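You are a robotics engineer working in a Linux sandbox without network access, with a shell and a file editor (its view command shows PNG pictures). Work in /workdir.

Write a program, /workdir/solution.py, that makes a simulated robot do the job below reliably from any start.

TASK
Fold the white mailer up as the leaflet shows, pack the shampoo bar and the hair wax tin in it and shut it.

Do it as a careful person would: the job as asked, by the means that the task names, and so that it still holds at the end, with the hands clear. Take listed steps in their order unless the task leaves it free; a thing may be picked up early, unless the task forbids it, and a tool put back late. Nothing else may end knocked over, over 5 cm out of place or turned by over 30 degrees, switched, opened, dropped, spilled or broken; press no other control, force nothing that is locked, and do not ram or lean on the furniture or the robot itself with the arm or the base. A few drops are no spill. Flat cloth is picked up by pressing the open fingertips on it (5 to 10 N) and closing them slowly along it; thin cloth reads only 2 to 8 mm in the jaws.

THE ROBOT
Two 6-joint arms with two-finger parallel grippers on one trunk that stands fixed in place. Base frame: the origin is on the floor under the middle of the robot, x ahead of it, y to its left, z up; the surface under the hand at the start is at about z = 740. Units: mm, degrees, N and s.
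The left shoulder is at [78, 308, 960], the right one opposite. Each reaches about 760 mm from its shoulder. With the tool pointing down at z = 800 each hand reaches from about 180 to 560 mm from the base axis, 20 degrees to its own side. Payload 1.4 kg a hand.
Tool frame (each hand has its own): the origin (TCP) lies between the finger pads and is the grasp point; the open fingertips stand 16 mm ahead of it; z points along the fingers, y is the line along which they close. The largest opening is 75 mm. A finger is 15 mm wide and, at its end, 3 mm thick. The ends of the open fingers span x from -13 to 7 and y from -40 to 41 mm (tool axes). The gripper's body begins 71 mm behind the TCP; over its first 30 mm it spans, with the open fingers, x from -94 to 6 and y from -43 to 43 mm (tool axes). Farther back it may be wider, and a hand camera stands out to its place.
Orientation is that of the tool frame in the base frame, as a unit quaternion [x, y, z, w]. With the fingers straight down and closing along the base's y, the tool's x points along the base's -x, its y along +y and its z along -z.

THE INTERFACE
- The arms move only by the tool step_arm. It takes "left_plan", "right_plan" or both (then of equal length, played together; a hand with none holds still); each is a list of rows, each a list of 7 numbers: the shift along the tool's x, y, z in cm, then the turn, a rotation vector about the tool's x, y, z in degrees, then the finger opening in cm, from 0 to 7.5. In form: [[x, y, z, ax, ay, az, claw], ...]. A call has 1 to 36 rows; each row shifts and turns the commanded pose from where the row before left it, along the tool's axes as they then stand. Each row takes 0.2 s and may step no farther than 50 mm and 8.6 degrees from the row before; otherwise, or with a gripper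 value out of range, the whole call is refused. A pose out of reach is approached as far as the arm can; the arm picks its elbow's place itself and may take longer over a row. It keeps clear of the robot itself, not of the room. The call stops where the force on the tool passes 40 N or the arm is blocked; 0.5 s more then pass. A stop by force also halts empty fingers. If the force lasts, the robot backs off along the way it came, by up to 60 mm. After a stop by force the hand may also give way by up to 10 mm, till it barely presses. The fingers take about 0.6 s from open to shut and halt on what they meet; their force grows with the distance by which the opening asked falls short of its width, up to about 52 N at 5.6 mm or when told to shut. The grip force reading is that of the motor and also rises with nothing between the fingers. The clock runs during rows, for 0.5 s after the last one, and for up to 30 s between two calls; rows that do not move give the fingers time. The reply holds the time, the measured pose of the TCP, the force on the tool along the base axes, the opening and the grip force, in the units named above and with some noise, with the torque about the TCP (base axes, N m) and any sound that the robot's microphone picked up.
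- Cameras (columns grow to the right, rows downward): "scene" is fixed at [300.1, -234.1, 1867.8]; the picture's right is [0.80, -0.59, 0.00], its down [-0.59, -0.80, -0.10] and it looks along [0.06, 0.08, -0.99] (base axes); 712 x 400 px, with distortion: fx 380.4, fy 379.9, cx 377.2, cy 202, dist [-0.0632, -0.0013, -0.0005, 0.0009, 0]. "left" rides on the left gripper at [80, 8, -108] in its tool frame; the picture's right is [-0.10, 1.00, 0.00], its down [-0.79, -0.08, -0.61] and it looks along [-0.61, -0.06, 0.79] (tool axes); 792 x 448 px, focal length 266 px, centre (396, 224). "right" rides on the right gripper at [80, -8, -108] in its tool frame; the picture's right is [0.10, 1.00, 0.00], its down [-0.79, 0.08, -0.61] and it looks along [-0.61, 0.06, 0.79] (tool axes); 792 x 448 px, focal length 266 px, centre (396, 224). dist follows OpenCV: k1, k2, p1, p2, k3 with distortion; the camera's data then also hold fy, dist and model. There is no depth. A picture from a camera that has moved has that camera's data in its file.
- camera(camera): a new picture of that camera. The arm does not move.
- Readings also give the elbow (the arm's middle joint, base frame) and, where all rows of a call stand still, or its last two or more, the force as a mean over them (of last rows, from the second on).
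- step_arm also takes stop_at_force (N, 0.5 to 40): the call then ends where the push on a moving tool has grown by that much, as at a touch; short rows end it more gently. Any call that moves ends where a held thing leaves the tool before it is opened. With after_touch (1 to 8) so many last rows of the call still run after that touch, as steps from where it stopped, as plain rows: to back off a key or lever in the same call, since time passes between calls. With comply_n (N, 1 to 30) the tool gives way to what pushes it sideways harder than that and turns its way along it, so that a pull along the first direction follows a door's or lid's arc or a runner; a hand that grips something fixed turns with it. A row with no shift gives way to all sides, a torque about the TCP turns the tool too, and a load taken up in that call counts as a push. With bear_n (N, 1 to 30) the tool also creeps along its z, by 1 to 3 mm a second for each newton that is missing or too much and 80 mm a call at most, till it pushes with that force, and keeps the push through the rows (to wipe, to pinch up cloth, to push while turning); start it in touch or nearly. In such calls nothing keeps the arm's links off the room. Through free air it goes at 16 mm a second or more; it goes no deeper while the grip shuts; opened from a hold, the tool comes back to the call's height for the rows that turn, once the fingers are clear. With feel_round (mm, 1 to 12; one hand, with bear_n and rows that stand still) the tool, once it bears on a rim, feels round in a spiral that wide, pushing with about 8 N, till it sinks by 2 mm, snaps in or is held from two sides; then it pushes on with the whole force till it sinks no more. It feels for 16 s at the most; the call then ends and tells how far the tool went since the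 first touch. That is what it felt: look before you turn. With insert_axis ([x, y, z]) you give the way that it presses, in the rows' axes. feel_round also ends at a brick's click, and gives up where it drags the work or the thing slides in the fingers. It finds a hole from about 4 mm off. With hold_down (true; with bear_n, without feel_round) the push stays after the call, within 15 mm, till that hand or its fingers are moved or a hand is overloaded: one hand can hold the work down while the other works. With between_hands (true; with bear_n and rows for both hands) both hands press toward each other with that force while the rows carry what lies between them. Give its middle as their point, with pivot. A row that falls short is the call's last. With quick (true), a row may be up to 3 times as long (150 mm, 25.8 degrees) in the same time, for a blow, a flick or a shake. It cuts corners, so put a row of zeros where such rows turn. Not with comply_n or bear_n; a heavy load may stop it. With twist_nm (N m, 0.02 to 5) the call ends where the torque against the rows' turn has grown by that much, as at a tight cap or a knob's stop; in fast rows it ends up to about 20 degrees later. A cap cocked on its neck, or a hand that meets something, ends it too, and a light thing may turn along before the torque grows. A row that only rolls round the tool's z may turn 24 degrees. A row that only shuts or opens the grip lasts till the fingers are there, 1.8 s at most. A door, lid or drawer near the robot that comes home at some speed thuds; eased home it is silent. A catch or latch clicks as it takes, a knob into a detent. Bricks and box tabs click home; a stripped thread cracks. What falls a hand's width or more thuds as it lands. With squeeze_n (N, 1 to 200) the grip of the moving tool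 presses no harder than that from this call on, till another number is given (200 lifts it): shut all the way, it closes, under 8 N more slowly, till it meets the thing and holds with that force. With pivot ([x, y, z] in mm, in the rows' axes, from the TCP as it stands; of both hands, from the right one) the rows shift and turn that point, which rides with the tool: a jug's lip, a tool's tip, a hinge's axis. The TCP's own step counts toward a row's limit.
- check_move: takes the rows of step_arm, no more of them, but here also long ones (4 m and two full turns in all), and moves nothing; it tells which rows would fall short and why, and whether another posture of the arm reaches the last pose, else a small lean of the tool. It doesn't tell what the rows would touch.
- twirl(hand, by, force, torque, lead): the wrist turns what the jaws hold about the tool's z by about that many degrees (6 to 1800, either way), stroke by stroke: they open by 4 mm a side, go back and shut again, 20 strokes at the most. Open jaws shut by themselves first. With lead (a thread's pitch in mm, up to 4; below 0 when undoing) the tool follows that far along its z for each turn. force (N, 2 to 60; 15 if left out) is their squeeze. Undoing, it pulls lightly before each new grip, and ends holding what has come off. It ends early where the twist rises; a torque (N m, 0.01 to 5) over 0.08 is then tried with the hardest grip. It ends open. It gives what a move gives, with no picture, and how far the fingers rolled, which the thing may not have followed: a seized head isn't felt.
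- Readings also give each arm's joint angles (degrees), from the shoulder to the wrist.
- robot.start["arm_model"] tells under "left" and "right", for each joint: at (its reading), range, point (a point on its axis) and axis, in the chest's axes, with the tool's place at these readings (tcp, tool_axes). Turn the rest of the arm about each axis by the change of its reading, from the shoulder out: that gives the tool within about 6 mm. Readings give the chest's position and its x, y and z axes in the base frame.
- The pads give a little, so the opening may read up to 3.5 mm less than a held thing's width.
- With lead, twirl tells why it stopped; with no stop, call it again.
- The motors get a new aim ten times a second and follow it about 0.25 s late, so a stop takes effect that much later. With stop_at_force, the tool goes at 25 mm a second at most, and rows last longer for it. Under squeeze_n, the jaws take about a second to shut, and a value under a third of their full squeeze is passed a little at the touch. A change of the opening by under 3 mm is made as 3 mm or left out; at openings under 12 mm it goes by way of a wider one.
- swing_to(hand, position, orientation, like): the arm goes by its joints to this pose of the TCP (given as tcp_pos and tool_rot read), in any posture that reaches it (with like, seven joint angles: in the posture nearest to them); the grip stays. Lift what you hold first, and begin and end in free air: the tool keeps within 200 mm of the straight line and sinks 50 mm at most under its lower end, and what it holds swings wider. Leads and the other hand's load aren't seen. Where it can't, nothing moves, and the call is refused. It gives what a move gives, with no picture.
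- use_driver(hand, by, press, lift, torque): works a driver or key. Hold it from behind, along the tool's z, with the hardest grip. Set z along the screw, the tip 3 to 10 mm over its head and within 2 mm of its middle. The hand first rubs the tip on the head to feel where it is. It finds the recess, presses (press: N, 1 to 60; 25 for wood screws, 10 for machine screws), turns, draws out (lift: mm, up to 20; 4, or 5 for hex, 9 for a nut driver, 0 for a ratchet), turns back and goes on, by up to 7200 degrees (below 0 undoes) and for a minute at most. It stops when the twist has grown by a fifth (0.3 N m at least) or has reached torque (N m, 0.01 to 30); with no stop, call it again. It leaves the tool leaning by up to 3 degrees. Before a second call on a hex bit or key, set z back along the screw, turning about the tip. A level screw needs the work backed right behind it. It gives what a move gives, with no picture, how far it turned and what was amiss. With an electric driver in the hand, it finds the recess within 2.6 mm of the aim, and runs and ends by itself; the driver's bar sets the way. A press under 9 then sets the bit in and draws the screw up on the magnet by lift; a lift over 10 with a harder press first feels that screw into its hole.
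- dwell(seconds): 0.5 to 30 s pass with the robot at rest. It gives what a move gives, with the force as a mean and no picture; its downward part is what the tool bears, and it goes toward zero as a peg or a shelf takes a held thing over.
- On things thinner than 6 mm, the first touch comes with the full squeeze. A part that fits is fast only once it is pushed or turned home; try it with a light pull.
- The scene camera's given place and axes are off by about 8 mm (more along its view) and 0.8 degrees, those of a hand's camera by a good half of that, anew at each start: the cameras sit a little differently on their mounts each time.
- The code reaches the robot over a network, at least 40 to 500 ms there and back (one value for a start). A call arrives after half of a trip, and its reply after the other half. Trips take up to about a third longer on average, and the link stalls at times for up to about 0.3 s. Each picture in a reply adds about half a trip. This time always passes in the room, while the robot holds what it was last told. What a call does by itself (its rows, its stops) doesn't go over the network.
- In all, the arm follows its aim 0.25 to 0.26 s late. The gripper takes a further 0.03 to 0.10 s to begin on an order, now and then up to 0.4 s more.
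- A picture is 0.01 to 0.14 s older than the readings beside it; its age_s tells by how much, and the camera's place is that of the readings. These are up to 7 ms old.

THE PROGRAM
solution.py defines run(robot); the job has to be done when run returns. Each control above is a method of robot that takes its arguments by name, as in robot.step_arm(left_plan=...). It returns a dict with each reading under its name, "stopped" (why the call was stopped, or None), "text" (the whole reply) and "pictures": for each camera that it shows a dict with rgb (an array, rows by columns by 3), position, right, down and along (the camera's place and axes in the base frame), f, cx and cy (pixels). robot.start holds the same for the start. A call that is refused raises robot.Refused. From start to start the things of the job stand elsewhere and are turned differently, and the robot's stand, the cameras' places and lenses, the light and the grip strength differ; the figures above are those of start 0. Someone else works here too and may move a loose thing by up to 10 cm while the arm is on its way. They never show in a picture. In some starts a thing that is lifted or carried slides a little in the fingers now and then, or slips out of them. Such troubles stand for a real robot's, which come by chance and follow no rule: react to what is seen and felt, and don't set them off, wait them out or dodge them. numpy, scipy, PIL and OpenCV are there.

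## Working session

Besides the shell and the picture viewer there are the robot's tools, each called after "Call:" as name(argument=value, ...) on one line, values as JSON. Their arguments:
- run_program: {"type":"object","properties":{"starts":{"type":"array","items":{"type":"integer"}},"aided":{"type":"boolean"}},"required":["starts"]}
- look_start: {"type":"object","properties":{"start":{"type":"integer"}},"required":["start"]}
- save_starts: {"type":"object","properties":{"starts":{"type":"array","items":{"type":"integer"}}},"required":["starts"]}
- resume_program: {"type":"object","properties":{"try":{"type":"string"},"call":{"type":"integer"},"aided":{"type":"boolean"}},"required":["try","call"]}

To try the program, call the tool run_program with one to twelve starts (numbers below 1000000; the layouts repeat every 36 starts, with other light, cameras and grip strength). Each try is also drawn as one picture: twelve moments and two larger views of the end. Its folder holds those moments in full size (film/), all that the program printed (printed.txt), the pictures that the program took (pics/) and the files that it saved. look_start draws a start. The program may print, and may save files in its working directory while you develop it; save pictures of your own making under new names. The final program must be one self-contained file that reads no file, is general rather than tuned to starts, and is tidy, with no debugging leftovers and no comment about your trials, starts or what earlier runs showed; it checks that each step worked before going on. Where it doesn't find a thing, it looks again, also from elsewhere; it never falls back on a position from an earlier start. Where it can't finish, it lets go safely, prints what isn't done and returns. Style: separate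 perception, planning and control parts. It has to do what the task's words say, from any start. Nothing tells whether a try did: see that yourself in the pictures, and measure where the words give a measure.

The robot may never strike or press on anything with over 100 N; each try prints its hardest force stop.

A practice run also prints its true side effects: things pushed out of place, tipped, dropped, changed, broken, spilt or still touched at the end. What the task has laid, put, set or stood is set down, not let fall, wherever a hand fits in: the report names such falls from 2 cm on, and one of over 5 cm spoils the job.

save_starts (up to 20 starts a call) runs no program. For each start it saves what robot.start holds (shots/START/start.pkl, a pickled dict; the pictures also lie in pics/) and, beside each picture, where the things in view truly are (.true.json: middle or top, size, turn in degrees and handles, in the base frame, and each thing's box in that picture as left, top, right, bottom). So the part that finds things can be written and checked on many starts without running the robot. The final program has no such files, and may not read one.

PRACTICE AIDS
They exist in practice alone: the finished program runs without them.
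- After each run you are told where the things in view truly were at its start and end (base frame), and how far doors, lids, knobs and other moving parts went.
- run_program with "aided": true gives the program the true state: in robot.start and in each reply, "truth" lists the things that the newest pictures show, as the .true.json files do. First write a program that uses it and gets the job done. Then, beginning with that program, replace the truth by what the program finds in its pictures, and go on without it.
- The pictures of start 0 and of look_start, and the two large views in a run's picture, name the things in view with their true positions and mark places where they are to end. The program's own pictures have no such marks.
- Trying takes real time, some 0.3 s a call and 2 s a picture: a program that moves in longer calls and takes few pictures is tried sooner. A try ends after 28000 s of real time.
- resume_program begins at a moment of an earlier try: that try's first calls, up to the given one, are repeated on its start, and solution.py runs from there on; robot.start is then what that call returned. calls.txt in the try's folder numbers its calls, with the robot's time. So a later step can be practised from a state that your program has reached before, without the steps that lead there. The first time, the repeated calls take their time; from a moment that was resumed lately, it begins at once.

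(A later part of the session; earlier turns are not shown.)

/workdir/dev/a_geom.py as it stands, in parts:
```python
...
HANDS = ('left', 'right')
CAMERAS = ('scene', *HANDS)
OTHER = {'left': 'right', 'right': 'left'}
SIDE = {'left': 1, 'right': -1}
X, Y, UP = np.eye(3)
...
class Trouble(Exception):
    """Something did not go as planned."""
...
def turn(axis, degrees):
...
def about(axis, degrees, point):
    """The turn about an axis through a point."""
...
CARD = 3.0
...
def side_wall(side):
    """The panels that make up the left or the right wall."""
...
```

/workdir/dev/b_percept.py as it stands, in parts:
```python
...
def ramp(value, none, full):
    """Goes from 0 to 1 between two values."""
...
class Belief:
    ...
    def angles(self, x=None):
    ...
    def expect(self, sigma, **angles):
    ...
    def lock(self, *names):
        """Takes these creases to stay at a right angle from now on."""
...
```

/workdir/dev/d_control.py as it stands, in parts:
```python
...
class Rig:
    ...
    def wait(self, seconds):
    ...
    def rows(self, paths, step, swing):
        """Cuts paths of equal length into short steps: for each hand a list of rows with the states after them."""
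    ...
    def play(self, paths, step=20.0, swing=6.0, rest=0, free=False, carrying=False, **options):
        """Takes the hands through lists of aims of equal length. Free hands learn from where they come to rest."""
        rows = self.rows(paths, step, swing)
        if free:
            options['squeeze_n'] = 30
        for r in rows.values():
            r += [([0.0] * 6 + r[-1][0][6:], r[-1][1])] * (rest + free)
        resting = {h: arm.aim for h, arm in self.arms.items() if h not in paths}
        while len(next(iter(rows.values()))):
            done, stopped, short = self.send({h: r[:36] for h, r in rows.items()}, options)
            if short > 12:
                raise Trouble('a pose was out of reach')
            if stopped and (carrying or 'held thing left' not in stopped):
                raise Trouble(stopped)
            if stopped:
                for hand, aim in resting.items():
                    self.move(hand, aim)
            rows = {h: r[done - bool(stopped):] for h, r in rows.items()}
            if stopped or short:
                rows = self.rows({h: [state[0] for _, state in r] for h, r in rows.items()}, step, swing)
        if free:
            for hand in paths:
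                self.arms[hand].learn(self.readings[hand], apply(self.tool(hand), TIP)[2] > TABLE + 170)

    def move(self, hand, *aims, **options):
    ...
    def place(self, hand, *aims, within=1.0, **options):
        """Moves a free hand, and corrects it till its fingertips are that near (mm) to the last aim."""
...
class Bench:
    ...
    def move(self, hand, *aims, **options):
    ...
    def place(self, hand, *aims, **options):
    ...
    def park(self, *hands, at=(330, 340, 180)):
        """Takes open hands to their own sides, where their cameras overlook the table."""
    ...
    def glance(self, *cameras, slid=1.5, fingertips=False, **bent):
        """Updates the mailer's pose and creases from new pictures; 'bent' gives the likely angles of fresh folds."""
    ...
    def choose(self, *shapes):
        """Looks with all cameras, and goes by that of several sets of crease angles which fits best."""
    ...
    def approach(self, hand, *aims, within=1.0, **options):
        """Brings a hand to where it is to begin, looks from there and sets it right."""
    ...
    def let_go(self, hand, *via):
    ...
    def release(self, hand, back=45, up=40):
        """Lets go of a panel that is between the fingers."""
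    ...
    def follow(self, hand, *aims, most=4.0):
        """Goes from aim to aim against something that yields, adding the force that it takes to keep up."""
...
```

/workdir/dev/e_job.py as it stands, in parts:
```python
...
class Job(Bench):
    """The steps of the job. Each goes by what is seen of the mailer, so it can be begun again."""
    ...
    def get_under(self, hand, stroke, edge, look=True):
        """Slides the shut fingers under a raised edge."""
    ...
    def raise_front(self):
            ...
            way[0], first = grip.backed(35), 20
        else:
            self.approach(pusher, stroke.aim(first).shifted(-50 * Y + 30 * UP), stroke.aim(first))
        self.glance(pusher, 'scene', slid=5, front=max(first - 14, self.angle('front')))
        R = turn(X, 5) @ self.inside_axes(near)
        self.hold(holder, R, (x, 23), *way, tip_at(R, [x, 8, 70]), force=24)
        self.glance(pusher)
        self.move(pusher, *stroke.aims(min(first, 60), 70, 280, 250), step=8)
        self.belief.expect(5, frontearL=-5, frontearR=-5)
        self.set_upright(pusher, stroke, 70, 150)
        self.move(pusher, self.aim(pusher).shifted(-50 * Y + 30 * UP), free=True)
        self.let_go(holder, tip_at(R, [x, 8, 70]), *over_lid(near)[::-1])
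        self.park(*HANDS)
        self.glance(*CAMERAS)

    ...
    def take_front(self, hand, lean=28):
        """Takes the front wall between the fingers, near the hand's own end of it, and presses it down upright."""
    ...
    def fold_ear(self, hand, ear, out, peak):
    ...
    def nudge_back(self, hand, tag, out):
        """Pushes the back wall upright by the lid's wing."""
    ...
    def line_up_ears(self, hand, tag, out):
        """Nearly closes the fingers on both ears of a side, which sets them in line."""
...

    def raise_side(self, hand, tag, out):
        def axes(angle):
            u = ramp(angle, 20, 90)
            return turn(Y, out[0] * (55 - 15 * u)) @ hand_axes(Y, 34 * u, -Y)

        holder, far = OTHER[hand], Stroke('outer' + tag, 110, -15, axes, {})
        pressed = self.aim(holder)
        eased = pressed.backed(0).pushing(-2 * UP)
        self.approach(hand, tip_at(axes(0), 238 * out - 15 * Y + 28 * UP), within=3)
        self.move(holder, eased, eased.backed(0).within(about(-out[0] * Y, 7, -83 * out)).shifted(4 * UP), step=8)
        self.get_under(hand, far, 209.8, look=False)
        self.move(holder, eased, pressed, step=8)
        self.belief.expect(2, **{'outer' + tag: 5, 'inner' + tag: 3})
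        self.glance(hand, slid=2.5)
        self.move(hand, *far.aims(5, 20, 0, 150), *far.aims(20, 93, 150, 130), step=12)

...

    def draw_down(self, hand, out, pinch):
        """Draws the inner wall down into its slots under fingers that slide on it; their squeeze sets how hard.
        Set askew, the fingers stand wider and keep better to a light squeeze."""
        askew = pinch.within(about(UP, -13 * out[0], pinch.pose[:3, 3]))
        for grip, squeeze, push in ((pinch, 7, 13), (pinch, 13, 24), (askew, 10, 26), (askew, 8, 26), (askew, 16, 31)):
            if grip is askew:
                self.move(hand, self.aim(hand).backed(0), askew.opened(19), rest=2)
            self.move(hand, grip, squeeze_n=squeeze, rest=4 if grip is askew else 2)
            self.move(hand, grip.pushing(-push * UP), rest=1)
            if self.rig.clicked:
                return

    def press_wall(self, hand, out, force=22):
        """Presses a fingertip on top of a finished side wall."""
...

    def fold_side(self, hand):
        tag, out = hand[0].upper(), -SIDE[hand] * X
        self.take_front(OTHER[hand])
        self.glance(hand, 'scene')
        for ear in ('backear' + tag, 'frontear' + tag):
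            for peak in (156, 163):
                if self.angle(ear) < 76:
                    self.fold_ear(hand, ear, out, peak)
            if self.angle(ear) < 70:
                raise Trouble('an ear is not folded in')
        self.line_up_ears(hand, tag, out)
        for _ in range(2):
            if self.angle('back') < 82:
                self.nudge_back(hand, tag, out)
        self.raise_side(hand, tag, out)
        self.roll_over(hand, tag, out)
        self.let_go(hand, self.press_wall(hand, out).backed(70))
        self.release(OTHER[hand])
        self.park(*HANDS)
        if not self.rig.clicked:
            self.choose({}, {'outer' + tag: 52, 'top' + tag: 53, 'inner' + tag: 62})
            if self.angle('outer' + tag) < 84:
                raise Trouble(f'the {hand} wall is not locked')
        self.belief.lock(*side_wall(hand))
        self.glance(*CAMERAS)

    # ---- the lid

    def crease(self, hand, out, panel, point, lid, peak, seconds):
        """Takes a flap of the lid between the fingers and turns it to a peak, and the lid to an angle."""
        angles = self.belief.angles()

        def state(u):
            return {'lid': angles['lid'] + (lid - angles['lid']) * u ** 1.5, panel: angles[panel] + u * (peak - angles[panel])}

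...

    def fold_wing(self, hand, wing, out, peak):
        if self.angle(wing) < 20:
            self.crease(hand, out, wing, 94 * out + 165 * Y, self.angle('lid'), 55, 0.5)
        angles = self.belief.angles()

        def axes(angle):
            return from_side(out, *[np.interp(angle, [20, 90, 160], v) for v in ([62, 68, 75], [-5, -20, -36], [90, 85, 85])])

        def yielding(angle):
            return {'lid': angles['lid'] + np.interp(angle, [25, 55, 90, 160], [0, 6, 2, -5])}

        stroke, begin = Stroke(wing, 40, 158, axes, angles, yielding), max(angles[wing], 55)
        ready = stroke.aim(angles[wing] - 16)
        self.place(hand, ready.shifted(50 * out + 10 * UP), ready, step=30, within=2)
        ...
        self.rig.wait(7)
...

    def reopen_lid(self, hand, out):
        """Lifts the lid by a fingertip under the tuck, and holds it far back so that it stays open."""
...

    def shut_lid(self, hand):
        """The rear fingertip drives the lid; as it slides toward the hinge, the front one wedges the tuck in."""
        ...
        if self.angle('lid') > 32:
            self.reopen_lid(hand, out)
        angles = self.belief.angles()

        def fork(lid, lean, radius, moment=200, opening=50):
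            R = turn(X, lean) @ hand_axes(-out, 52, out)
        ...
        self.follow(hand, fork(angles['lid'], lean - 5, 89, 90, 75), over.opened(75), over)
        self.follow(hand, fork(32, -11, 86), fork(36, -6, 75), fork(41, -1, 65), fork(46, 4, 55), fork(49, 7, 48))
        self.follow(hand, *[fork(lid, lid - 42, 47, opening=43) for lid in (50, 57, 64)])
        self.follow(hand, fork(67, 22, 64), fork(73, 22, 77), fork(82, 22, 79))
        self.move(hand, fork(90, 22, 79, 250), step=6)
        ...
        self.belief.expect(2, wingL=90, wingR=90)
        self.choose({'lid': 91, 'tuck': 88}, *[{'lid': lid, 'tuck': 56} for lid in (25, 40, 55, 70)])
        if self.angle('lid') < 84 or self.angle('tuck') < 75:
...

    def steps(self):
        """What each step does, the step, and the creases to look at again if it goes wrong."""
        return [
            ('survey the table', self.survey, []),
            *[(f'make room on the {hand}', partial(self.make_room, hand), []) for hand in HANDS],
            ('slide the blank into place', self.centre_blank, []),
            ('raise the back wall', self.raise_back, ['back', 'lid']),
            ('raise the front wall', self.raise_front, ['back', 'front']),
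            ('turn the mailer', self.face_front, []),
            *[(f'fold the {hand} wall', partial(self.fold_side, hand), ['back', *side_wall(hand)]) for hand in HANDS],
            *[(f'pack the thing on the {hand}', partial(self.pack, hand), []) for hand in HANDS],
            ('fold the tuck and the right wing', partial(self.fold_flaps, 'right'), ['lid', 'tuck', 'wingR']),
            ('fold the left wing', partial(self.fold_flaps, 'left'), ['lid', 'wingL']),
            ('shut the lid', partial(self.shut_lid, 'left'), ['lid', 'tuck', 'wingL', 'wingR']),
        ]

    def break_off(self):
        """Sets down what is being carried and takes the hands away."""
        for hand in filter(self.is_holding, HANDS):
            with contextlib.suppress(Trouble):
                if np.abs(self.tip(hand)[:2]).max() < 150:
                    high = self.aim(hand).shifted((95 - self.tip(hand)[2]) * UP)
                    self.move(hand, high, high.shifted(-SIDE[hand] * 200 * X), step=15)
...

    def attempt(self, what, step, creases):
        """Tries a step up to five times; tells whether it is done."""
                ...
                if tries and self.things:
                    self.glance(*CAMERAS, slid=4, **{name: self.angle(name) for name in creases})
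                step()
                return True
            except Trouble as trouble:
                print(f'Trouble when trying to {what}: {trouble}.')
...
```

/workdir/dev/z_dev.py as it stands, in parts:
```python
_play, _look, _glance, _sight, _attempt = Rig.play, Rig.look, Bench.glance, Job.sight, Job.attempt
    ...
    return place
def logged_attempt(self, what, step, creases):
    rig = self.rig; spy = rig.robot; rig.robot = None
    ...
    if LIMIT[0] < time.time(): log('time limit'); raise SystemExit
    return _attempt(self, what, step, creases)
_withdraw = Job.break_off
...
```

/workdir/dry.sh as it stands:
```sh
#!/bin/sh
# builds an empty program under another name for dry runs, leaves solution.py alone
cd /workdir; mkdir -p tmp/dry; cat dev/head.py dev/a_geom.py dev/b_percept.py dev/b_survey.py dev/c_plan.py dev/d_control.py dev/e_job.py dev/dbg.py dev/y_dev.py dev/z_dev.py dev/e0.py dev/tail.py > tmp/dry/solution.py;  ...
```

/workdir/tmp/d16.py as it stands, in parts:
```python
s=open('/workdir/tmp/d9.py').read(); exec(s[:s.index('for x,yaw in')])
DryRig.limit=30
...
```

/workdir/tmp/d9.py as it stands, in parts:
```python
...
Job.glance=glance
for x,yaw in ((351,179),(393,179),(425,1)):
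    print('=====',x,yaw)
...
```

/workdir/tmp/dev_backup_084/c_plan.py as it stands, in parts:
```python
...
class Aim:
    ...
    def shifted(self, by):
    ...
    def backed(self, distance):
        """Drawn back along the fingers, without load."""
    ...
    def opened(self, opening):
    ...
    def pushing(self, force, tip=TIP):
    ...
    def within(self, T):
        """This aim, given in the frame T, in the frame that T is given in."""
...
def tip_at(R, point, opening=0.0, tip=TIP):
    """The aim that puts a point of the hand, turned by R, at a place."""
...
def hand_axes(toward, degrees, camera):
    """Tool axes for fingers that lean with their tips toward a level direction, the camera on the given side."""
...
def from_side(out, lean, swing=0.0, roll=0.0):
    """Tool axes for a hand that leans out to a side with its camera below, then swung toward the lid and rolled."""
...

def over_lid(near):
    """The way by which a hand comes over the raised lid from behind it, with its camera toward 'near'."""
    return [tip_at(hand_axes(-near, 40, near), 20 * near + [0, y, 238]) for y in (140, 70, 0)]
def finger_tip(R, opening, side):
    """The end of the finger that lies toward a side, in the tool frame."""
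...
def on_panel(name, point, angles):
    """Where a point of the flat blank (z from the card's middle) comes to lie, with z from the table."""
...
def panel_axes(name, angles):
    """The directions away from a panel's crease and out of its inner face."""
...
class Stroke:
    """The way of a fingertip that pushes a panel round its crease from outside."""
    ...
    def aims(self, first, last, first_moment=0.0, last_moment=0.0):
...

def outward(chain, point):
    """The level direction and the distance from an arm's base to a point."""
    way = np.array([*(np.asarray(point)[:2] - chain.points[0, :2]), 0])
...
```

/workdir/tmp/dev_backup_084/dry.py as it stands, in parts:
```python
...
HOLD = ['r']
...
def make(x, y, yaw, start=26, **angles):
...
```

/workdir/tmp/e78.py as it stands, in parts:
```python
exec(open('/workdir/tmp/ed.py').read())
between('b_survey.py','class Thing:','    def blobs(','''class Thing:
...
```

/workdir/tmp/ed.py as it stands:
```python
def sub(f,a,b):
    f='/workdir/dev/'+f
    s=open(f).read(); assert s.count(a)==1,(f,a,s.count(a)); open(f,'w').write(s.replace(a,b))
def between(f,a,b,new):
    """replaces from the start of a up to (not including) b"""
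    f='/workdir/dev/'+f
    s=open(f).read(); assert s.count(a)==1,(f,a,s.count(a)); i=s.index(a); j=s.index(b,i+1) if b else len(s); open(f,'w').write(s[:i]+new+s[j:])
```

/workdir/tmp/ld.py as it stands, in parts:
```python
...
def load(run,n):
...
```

```bash
cd /workdir && cp -r dev tmp/dev_backup_086 && python3 - <<'E'
exec(open('/workdir/tmp/ed.py').read())
# --- one jolt is let pass while a hand bears on the work
sub('d_control.py','''        """Takes the hands through lists of aims of equal length. Free hands learn from where they come to rest."""
''','''        """Takes the hands through lists of aims of equal length. Free hands learn from where they come to rest.
        While a hand holds the work down, the move is taken up again after one stop."""
''')
sub('d_control.py','''        while len(next(iter(rows.values()))):
''','''        patience = int(any(arm.aim.load.any() for arm in self.arms.values()))
        while len(next(iter(rows.values()))):
''')
sub('d_control.py','''            if stopped and (carrying or 'held thing left' not in stopped):
''','''            patience -= bool(stopped) and 'held thing left' not in stopped
            if stopped and (carrying or patience < 0):
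''')
# --- shapes
sub('c_plan.py','''def outward(chain, point):
''','''def wall_shapes(side):
    """How a side wall that is not locked comes to lie when let go: from flat to rolled in."""
    return [dict(zip(side_wall(side), angles)) for angles in [(2, 3, 3), (38, 5, 5), (48, 30, 30), (52, 53, 62), (90, 80, 100)]]


OPEN_LIDS = [{'lid': lid, 'tuck': tuck} for lid in (0, 20, 38, 55, 70) for tuck in (12, 35, 57)]


def outward(chain, point):
''')
between('e_job.py','    def raise_side(self','    def draw_down(self','''    def fold_ears(self, hand, tag, out):
        for ear in ('backear' + tag, 'frontear' + tag):
            for peak in (156, 163):
                if self.angle(ear) < 76:
                    self.fold_ear(hand, ear, out, peak)
            if self.angle(ear) < 70:
                raise Trouble('an ear is not folded in')
        self.line_up_ears(hand, tag, out)
        for _ in range(2):
            if self.angle('back') < 82:
                self.nudge_back(hand, tag, out)

    def raise_side(self, hand, tag, out):
        def axes(angle):
            u = ramp(angle, 20, 90)
            return turn(Y, out[0] * (55 - 15 * u)) @ hand_axes(Y, 34 * u, -Y)

        holder, far, angle = OTHER[hand], Stroke('outer' + tag, 110, -15, axes, {}), self.angle('outer' + tag)
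        pressed = self.aim(holder)
        eased = pressed.backed(0).pushing(-2 * UP)
        self.approach(hand, tip_at(axes(0), 238 * out - 15 * Y + 28 * UP), within=3)
        if angle < 16:
            self.move(holder, eased, eased.backed(0).within(about(-out[0] * Y, 7, -83 * out)).shifted(4 * UP), step=8)
            self.get_under(hand, far, 209.8, look=False)
            self.move(holder, eased, pressed, step=8)
            self.belief.expect(2, **{'outer' + tag: max(angle, 5), 'inner' + tag: 3})
            self.glance(hand, slid=2.5)
        else:
            self.move(hand, far.aim(10))
        self.move(hand, *far.aims(5, 20, 0, 150), *far.aims(20, 93, 150, 130), step=12)

    def roll_over(self, hand, tag, out, sprung=0.0):
        """One finger bears the outer wall while the other rolls the inner wall over.
        A rolled wall that has sprung outward by so many degrees is first stood up again."""
        outer, top, inner = (name + tag for name in ('outer', 'top', 'inner'))

        def rolled(angle, anchored=1.0, radius=32, moment=130):
            bent = min(angle - 8, 92)
            state = {outer: 90, top: bent, inner: angle - bent}
            point = on_panel(inner, out * (151.1 + radius) - CARD / 2 * UP, state)
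            lean = min(0.47 * (180 - angle), 57)
            opening = (84.7 - point @ out) / np.cos(np.radians(lean)) if angle > 60 else 62
            aim = tip_at(astride(out, lean), point, opening, finger_tip(astride(out, lean), opening, -out))
            force = panel_axes(inner, state)[1] * moment / np.interp(angle, [90, 100], [radius + 7, radius])
            lacking = 190 - np.cross(point - 83.2 * out, force) @ np.cross(out, UP)
            return aim.pushing(force - anchored * out * max(lacking / 30, 4))

        if sprung:
            path = [rolled(115, u, 32, 0).opened(75).within(about(out[0] * Y, (1 - u) * sprung, 83.2 * out))
                    for u in np.linspace(0, 1, 5)]
            self.approach(hand, path[0].backed(110).shifted(40 * UP), path[0].backed(60), within=2)
            self.move(hand, *path, step=8)
        else:
            self.move(hand, rolled(16, 0, 36, 60), rolled(30, 0), rolled(45, 0), rolled(60, 0), rolled(60), step=8)
        self.move(hand, *[rolled(angle) for angle in range(115 if sprung else 65, 161, 5)], step=6)

    def lock_wall(self, hand, out):
        """Pinches the rolled wall shut and brings its tabs into the slots of the floor."""
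        def pinching(lean):
            tip = finger_tip(astride(out, lean), min(self.rig.readings[hand].opening, 22), out)
            return tip_at(astride(out, lean), 84.7 * out + 32 * UP, 0, tip).pushing(-3 * out)

        for _ in range(6):
            self.move(hand, pinching(-3), pinching(7), squeeze_n=18, swing=2, rest=1)
            if self.rig.readings[hand].opening < 11.5:
                break
        if self.rig.readings[hand].opening < 4.5:
            raise Trouble('the wall is not between the fingers')
        self.draw_down(hand, out, tip_at(astride(out, 0), 80 * out + 32 * UP))
        self.release(hand, 65)
        self.belief.expect(1.5, back=90, **dict.fromkeys(side_wall(hand), 90))
        self.let_go(hand, self.press_wall(hand, out).backed(70))

''')
sub('c_plan.py','''def over_lid(near):
''','''def astride(out, lean):
    """Tool axes for fingers on both sides of a side wall, the hand leaning toward the robot and by so much outward."""
    return turn(Y, out[0] * lean) @ hand_axes(Y, 34, -Y)


def over_lid(near):
''')
between('e_job.py','    def fold_side(self','    # ---- the lid','''    def fold_side(self, hand):
        tag, out = hand[0].upper(), -SIDE[hand] * X
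        self.take_front(OTHER[hand])
        self.glance(hand, 'scene')
        outer, top, inner = map(self.angle, side_wall(hand)[:3])
        if outer > 78:
            around = tip_at(astride(out, 0), 75 * out + 32 * UP, 45)
            self.approach(hand, around.backed(65).shifted(50 * UP), around.backed(65), within=2)
            self.move(hand, around, step=10)
        elif top + inner > 70:
            self.roll_over(hand, tag, out, 90 - outer)
        else:
            if outer < 16:
                self.fold_ears(hand, tag, out)
            self.raise_side(hand, tag, out)
            self.roll_over(hand, tag, out)
        self.lock_wall(hand, out)
        self.release(OTHER[hand])
        self.park(*HANDS)
        if not self.rig.clicked:
            self.choose({}, *wall_shapes(hand)[:-1])
            if self.angle('outer' + tag) < 84:
                raise Trouble(f'the {hand} wall is not locked')
        self.rig.clicked = False
        self.belief.lock(*side_wall(hand))
        self.glance(*CAMERAS)

''')
sub('e_job.py','''    def fold_wing(self, hand, wing, out, peak):
''','''    def lean_lid_back(self):
        """Bends the lid back by its wing, to make room for the left wrist over the front wall."""
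        if self.angle('lid') > 3:
            self.take_front('right', 38)
            self.glance('left', 'scene')
            self.crease('left', -X, 'wingL', -94 * X + 165 * Y, -28, self.angle('wingL'), 4)
            self.release('right')
            self.park(*HANDS)
            self.glance(*CAMERAS)
        if self.angle('lid') > 6:
            raise Trouble('the lid still leans forward')

    def fold_wing(self, hand, wing, out, peak):
''')
sub('e_job.py','''            self.reopen_lid(hand, out)
''','''            self.reopen_lid(hand, out)
        if self.angle('tuck') < 45:
            self.crease(hand, out, 'tuck', 45 * out + 236 * Y, -32, 100, 12)
''')
sub('e_job.py','''fork(41, -1, 65), fork(46, 4, 55), fork(49, 7, 48))
        self.follow(hand, *[fork(lid, lid - 42, 47, opening=43) for lid in (50, 57, 64)])
''','''fork(41, -1, 65), fork(45, 4, 55, opening=47))
        self.follow(hand, *[fork(lid, max(lid - 42, 7), 47, opening=43) for lid in (47, 51, 57, 64)])
''')
sub('e_job.py','''*[{'lid': lid, 'tuck': 56} for lid in (25, 40, 55, 70)])''','''*OPEN_LIDS)''')
between('e_job.py','    def steps(self):','    def break_off','''    def steps(self):
        """What each step does, the step, and for when it goes wrong: the creases to look at, and their likely angles."""
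        def side(hand):
            return f'fold the {hand} wall', partial(self.fold_side, hand), ['back', *side_wall(hand)], wall_shapes(hand)

        return [
            ('survey the table', self.survey),
            *[(f'make room on the {hand}', partial(self.make_room, hand)) for hand in HANDS],
            ('slide the blank into place', self.centre_blank),
            ('raise the back wall', self.raise_back, ['back', 'lid']),
            ('raise the front wall', self.raise_front, ['back', 'front']),
            ('turn the mailer', self.face_front),
            side('left'),
            ('lean the lid back', self.lean_lid_back, ['lid']),
            side('right'),
            *[(f'pack the thing on the {hand}', partial(self.pack, hand)) for hand in HANDS],
            ('fold the tuck and the right wing', partial(self.fold_flaps, 'right'), ['lid', 'tuck', 'wingR']),
            ('fold the left wing', partial(self.fold_flaps, 'left'), ['lid', 'wingL']),
            ('shut the lid', partial(self.shut_lid, 'left'), ['lid', 'tuck', 'wingL', 'wingR'], OPEN_LIDS),
        ]

''')
sub('e_job.py','def attempt(self, what, step, creases):','def attempt(self, what, step, creases=(), shapes=()):')
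sub('e_job.py','''for name in creases})
''','''for name in creases})
                if tries and shapes:
                    self.choose({}, *shapes)
''')
sub('z_dev.py','def logged_attempt(self, what, step, creases):','def logged_attempt(self, what, step, *more):')
sub('z_dev.py','return _attempt(self, what, step, creases)','return _attempt(self, what, step, *more)')
E
cat > tmp/d18.py <<'E'
s=open('/workdir/tmp/d9.py').read(); exec(s[:s.index('for x,yaw in')])
Job.choose=lambda self,*s: self.belief.expect(1,**s[0])
B=dict(front=90,back=88,lid=5)
for hand in HANDS:
  t=hand[0].upper()
  for sh in wall_shapes(hand)[1:]:
    print('=====',hand,sh)
    job=make(415,0,-90,**B,**sh,**{'backear'+t:91,'frontear'+t:91}); HOLD[0]=OTHER[hand][0]
    Job.lock_wall=lambda *a: None
    job.fold_side(hand)
print('===== lean')
job=make(415,0,-90,front=90,back=89,lid=8,**dict.fromkeys(side_wall('left'),90)); HOLD[0]='r'; job.lean_lid_back()
A=dict(front=90,back=90,wingL=90,wingR=90,**dict.fromkeys(side_wall('left')+side_wall('right'),90))
for x,lid,tuck in ((415,56,12),(395,-9,58)):
    print('=====',x,lid)
    job=make(x,0,-90,lid=lid,tuck=tuck,**A); HOLD[0]='r'
    job.shut_lid('left')
E
./dry.sh tmp/d18.py 2>&1 | grep -v "follow\|take_front\|release\|let_go" | cut -c1-230
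```

```text
===== left {'outerL': 38, 'topL': 5, 'innerL': 5}
fold_side/roll_over:1893 margin 31 l j3@0 | l:body-innerL -10@1 l:f2-innerL -9@0 l:f2-topL -3@3 l:f2-outerL 0@3
fold_side/roll_over:1894 margin 33 l j3@0 | l:body-innerL -10@0 l:f4-innerL -5@3 l:f2-topL -2@0 l:f2-outerL 2@0 l:f3-innerL 5@6
Traceback (most recent call last):
  File "/workdir/tmp/d18.py", line 10, in <module>
    job.fold_side(hand)
    ~~~~~~~~~~~~~^^^^^^
  File "/workdir/tmp/dry/solution.py", line 1954, in fold_side
    raise Trouble(f'the {hand} wall is not locked')
prog.Trouble: the left wall is not locked
```

```bash
cd /workdir && sed -i 's/    Job.lock_wall=lambda \*a: None/    Job.lock_wall=lambda self,*a: setattr(self.rig,"clicked",True)/' tmp/d18.py && ./dry.sh tmp/d18.py 2>&1 | grep -v "follow\|take_front\|release\|let_go" | cut -c1-230
```

```text
===== left {'outerL': 38, 'topL': 5, 'innerL': 5}
fold_side/roll_over:1893 margin 31 l j3@0 | l:body-innerL -10@1 l:f2-innerL -9@0 l:f2-topL -3@3 l:f2-outerL 0@3
fold_side/roll_over:1894 margin 33 l j3@0 | l:body-innerL -10@0 l:f4-innerL -5@3 l:f2-topL -2@0 l:f2-outerL 2@0 l:f3-innerL 5@6
===== left {'outerL': 48, 'topL': 30, 'innerL': 30}
fold_side/roll_over:1893 margin 31 l j3@0 | l:f2-topL -7@3 l:f2-innerL -7@2 l:f1-innerL -6@3 l:f1-outerL -5@3 l:f0-innerL -4@0 l:f1-topL -3@1
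fold_side/roll_over:1894 margin 33 l j3@0 | l:f4-innerL -16@15 l:body-innerL -16@12 l:f1-topL -8@0 l:f1-innerL -8@0 l:f2-topL -7@4 l:f2-innerL -7@1 l:f1-outerL -5@0 l:f2-outerL -3@2
<module>/fold_side:1950 margin 24 l j4@0 | l:f1-innerL -8@0
===== left {'outerL': 52, 'topL': 53, 'innerL': 62}
fold_side/roll_over:1890 margin 12 l j4@1 | l:beam 6@0
fold_side/roll_over:1890 margin 12 l j4@0 | 
fold_side/roll_over:1891 margin 10 l j4@0 | l:f1-topL -6@4 l:f1-outerL -6@4 l:f1-innerL -1@4
fold_side/roll_over:1894 margin 40 l j3@0 | l:f1-innerL -8@2 l:f2-topL -3@0 l:f2-outerL 2@0
<module>/fold_side:1950 margin 24 l j4@0 | l:f1-topL 4@0
===== left {'outerL': 90, 'topL': 80, 'innerL': 100}
===== right {'outerR': 38, 'topR': 5, 'innerR': 5}
fold_side/roll_over:1893 margin 31 r j3@0 | r:body-innerR -10@3 r:f2-topR -3@3 r:f2-outerR 0@3
fold_side/roll_over:1894 margin 33 r j3@0 | r:body-innerR -10@0 r:f4-innerR -5@3 r:f2-topR -2@0 r:f2-outerR 2@0 r:f3-innerR 5@6
===== right {'outerR': 48, 'topR': 30, 'innerR': 30}
fold_side/roll_over:1893 margin 31 r j3@0 | r:f1-innerR -7@2 r:f1-topR -7@2 r:f1-outerR -5@3 r:f0-innerR -4@0
fold_side/roll_over:1894 margin 33 r j3@0 | r:f4-innerR -16@15 r:body-innerR -16@12 r:f1-topR -8@0 r:f1-innerR -8@0 r:f2-topR -7@4 r:f2-outerR -5@0 r:f1-outerR -4@1
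<module>/fold_side:1950 margin 24 l j4@0 | r:f1-innerR -7@0
===== right {'outerR': 52, 'topR': 53, 'innerR': 62}
fold_side/roll_over:1890 margin 12 r j4@1 | r:beam 6@0
fold_side/roll_over:1890 margin 12 r j4@0 | 
fold_side/roll_over:1891 margin 10 r j4@0 | r:f1-topR -6@4 r:f1-outerR -6@4 r:f1-innerR -1@4
fold_side/roll_over:1894 margin 40 r j3@0 | r:f1-innerR -7@5 r:f2-innerR -7@4 r:f2-topR -4@0 r:f2-outerR 2@0
<module>/fold_side:1950 margin 24 l j4@0 | r:f0-innerR -4@0 r:f1-topR 4@0
===== right {'outerR': 90, 'topR': 80, 'innerR': 100}
===== lean
lean_lid_back/crease:1976 margin 34 l j5@0 | l:f1-wingL -1@0
lean_lid_back/crease:1977 margin -23 l j4@8 | l:f1-wingL -6@1
===== 415 56
shut_lid/reopen_lid:2044 margin 12 l j5@0 | 
shut_lid/crease:1976   margin 38 l j5@0 | l:f1-tuck -2@0
shut_lid/crease:1977   margin 26 l j4@8 | l:f1-tuck -7@8 l:f1-lid -6@8 l:f1-wingL 1@8
shut_lid/crease:1979   margin 38 l j3@0 | l:f1-tuck -6@0 l:f1-lid 5@0
<module>/shut_lid:2078 margin 29 l j4@0 | l:body-tuck 3@1
===== 395 -9
<module>/shut_lid:2078 margin 26 l j4@0 | l:body-tuck 5@1
```

```bash
cd /workdir && python3 - <<'E'
exec(open('/workdir/tmp/ed.py').read())
between('e_job.py','    def reopen_lid(self','    def shut_lid(self','')
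between('e_job.py','    def lean_lid_back(self','    def fold_wing(self','''    def push_lid_back(self, hand, out, peak, seconds):
        """Holds the lid back at a peak by a fingertip under the tuck, so that it stays farther open."""
        angles = self.belief.angles()

        def under(lid, moment=0.0):
            state = {**angles, 'lid': lid}
            R = from_side(out, 76, -8, np.clip(lid + angles['tuck'], 10, 88))
            aim = tip_at(R, on_panel('tuck', 50 * out + 236 * Y + 4 * UP, state))
            return aim.pushing(-panel_axes('tuck', state)[1] * moment / 100)

        ready = under(angles['lid'] + 6)
        self.approach(hand, ready.backed(120).shifted(30 * UP), ready.backed(50), within=2)
        self.place(hand, ready, within=2)
        self.move(hand, *[under(lid, 200) for lid in np.linspace(angles['lid'] - 8, peak, 8)], step=12)
        self.rig.wait(seconds)
        self.move(hand, *[under(lid) for lid in np.linspace(peak, ready_again := angles['lid'] / 3 + 8, 5)],
                  under(ready_again).backed(90), step=12, free=True)
        self.glance(hand, 'scene', lid=0)

    def lean_lid_back(self):
        """Makes room for the left wrist over the front wall."""
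        if self.angle('lid') > 3:
            self.take_front('right', 38)
            self.push_lid_back('left', -X, -24, 4)
            self.release('right')
            self.park(*HANDS)
            self.glance(*CAMERAS)
        if self.angle('lid') > 6:
            raise Trouble('the lid still leans forward')

''')
sub('e_job.py','''        self.move(hand, *[under(lid) for lid in np.linspace(peak, ready_again := angles['lid'] / 3 + 8, 5)],
                  under(ready_again).backed(90), step=12, free=True)
''','''        way_back = [under(lid) for lid in np.linspace(peak, angles['lid'] / 3 + 8, 5)]
        self.move(hand, *way_back, way_back[-1].backed(90), step=12, free=True)
''')
sub('e_job.py','self.reopen_lid(hand, out)','self.push_lid_back(hand, out, -50, 7)')
sub('e_job.py','''            path = [rolled(115, u, 32, 0).opened(75).within(about(out[0] * Y, (1 - u) * sprung, 83.2 * out))
                    for u in np.linspace(0, 1, 5)]
            self.approach(hand, path[0].backed(110).shifted(40 * UP), path[0].backed(60), within=2)
''','''            path = [rolled(115, u, 32, 0).opened(75).within(about(out[0] * Y, (1 - u) * sprung, 83.2 * out))
                    for u in np.linspace(0, 1, 5)]
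            ready = path[0].backed(0).shifted(20 * Y + 8 * UP)
            self.approach(hand, ready.shifted(70 * out + 70 * UP), ready.shifted(45 * out + 15 * UP), within=2)
''')
E
sed -i 's/for sh in wall_shapes(hand)\[1:\]:/for sh,x in ((wall_shapes(hand)[3],415),(wall_shapes(hand)[3],392)):/; s/job=make(415,0,-90,\*\*B,/job=make(x,0,-90,**B,/' tmp/d18.py; ./dry.sh tmp/d18.py 2>&1 | grep -v "follow\|take_front\|release\|let_go" | cut -c1-230
```

```text
===== left {'outerL': 52, 'topL': 53, 'innerL': 62}
fold_side/roll_over:1892 margin 10 l j4@0 | l:f1-topL -6@4 l:f1-outerL -6@4 l:f1-innerL -1@4
fold_side/roll_over:1895 margin 40 l j3@0 | l:f1-innerL -8@2 l:f2-topL -3@0 l:f2-outerL 2@0
<module>/fold_side:1951 margin 24 l j4@0 | l:f1-topL 4@0
===== left {'outerL': 52, 'topL': 53, 'innerL': 62}
fold_side/roll_over:1892 margin 4 l j4@0 | l:f1-topL -6@4 l:f1-outerL -6@4 l:f1-innerL -1@4
fold_side/roll_over:1895 margin 35 l j3@0 | l:f1-innerL -8@2 l:f2-topL -3@0 l:f2-outerL 2@0
<module>/fold_side:1951 margin 24 l j4@0 | l:f1-topL 4@0
===== right {'outerR': 52, 'topR': 53, 'innerR': 62}
fold_side/roll_over:1892 margin 10 r j4@0 | r:f1-topR -6@4 r:f1-outerR -6@4 r:f1-innerR -1@4
fold_side/roll_over:1895 margin 40 r j3@0 | r:f1-innerR -7@5 r:f2-innerR -7@4 r:f2-topR -4@0 r:f2-outerR 2@0
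<module>/fold_side:1951 margin 24 l j4@0 | r:f0-innerR -4@0 r:f1-topR 4@0
===== right {'outerR': 52, 'topR': 53, 'innerR': 62}
fold_side/roll_over:1892 margin 4 r j4@0 | r:f1-topR -6@4 r:f1-outerR -6@4 r:f1-innerR -1@4
fold_side/roll_over:1895 margin 35 r j3@0 | r:f1-innerR -7@5 r:f2-innerR -7@4 r:f2-topR -4@0 r:f2-outerR 2@0
<module>/fold_side:1951 margin 24 l j4@0 | r:f0-innerR -4@0 r:f1-topR 4@0
===== lean
lean_lid_back/push_lid_back:1995 margin 12 l j5@0 | 
lean_lid_back/push_lid_back:2000 margin 14 l j5@5 | 
===== 415 56
shut_lid/push_lid_back:1995 margin 12 l j5@0 | 
shut_lid/push_lid_back:2000 margin 14 l j5@5 | 
shut_lid/crease:1977   margin 38 l j5@0 | l:f1-tuck -2@0
shut_lid/crease:1978   margin 26 l j4@8 | l:f1-tuck -7@8 l:f1-lid -6@8 l:f1-wingL 1@8
shut_lid/crease:1980   margin 38 l j3@0 | l:f1-tuck -6@0 l:f1-lid 5@0
<module>/shut_lid:2079 margin 29 l j4@0 | l:body-tuck 3@1
===== 395 -9
<module>/shut_lid:2079 margin 26 l j4@0 | l:body-tuck 5@1
```

```bash
cd /workdir && cat mk.sh final.sh && cat tmp/plan.json && wc -l dev/*.py && ls runs | tail -5
```

```text
#!/bin/sh
cd /workdir; cat dev/head.py dev/a_geom.py dev/b_percept.py dev/b_survey.py dev/c_plan.py dev/d_control.py dev/e_job.py dev/dbg.py dev/y_dev.py dev/z_dev.py "$@" dev/tail.py > solution.py; python3 -m py_compile solution.py
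#!/bin/sh
cd /workdir; cat dev/a_geom.py dev/b_percept.py dev/b_survey.py dev/c_plan.py dev/d_control.py dev/e_job.py > solution.py; python3 -m py_compile solution.py; wc -l solution.py
{"troubles": 4, "minutes": 70, "botch": [140, 141]}
   273 dev/a_geom.py
   445 dev/b_percept.py
   159 dev/b_survey.py
   223 dev/c_plan.py
   352 dev/d_control.py
    32 dev/dbg.py
    88 dev/dry.py
     0 dev/e0.py
    22 dev/e1.py
     7 dev/e10.py
    33 dev/e11.py
    19 dev/e12.py
    28 dev/e2.py
    27 dev/e3.py
    15 dev/e4.py
     7 dev/e5.py
    16 dev/e6.py
     5 dev/e7.py
    16 dev/e8.py
     5 dev/e9.py
   698 dev/e_job.py
    56 dev/fit0.py
     1 dev/head.py
    47 dev/kin.py
    43 dev/lib0.py
    22 dev/mo.py
   123 dev/model.py
    18 dev/mont.py
    63 dev/srch.py
     2 dev/tail.py
    18 dev/viz.py
    99 dev/y_dev.py
    74 dev/z_dev.py
  3036 total
086_start141
086_start142
086_start143
086_start144
087_start140
```

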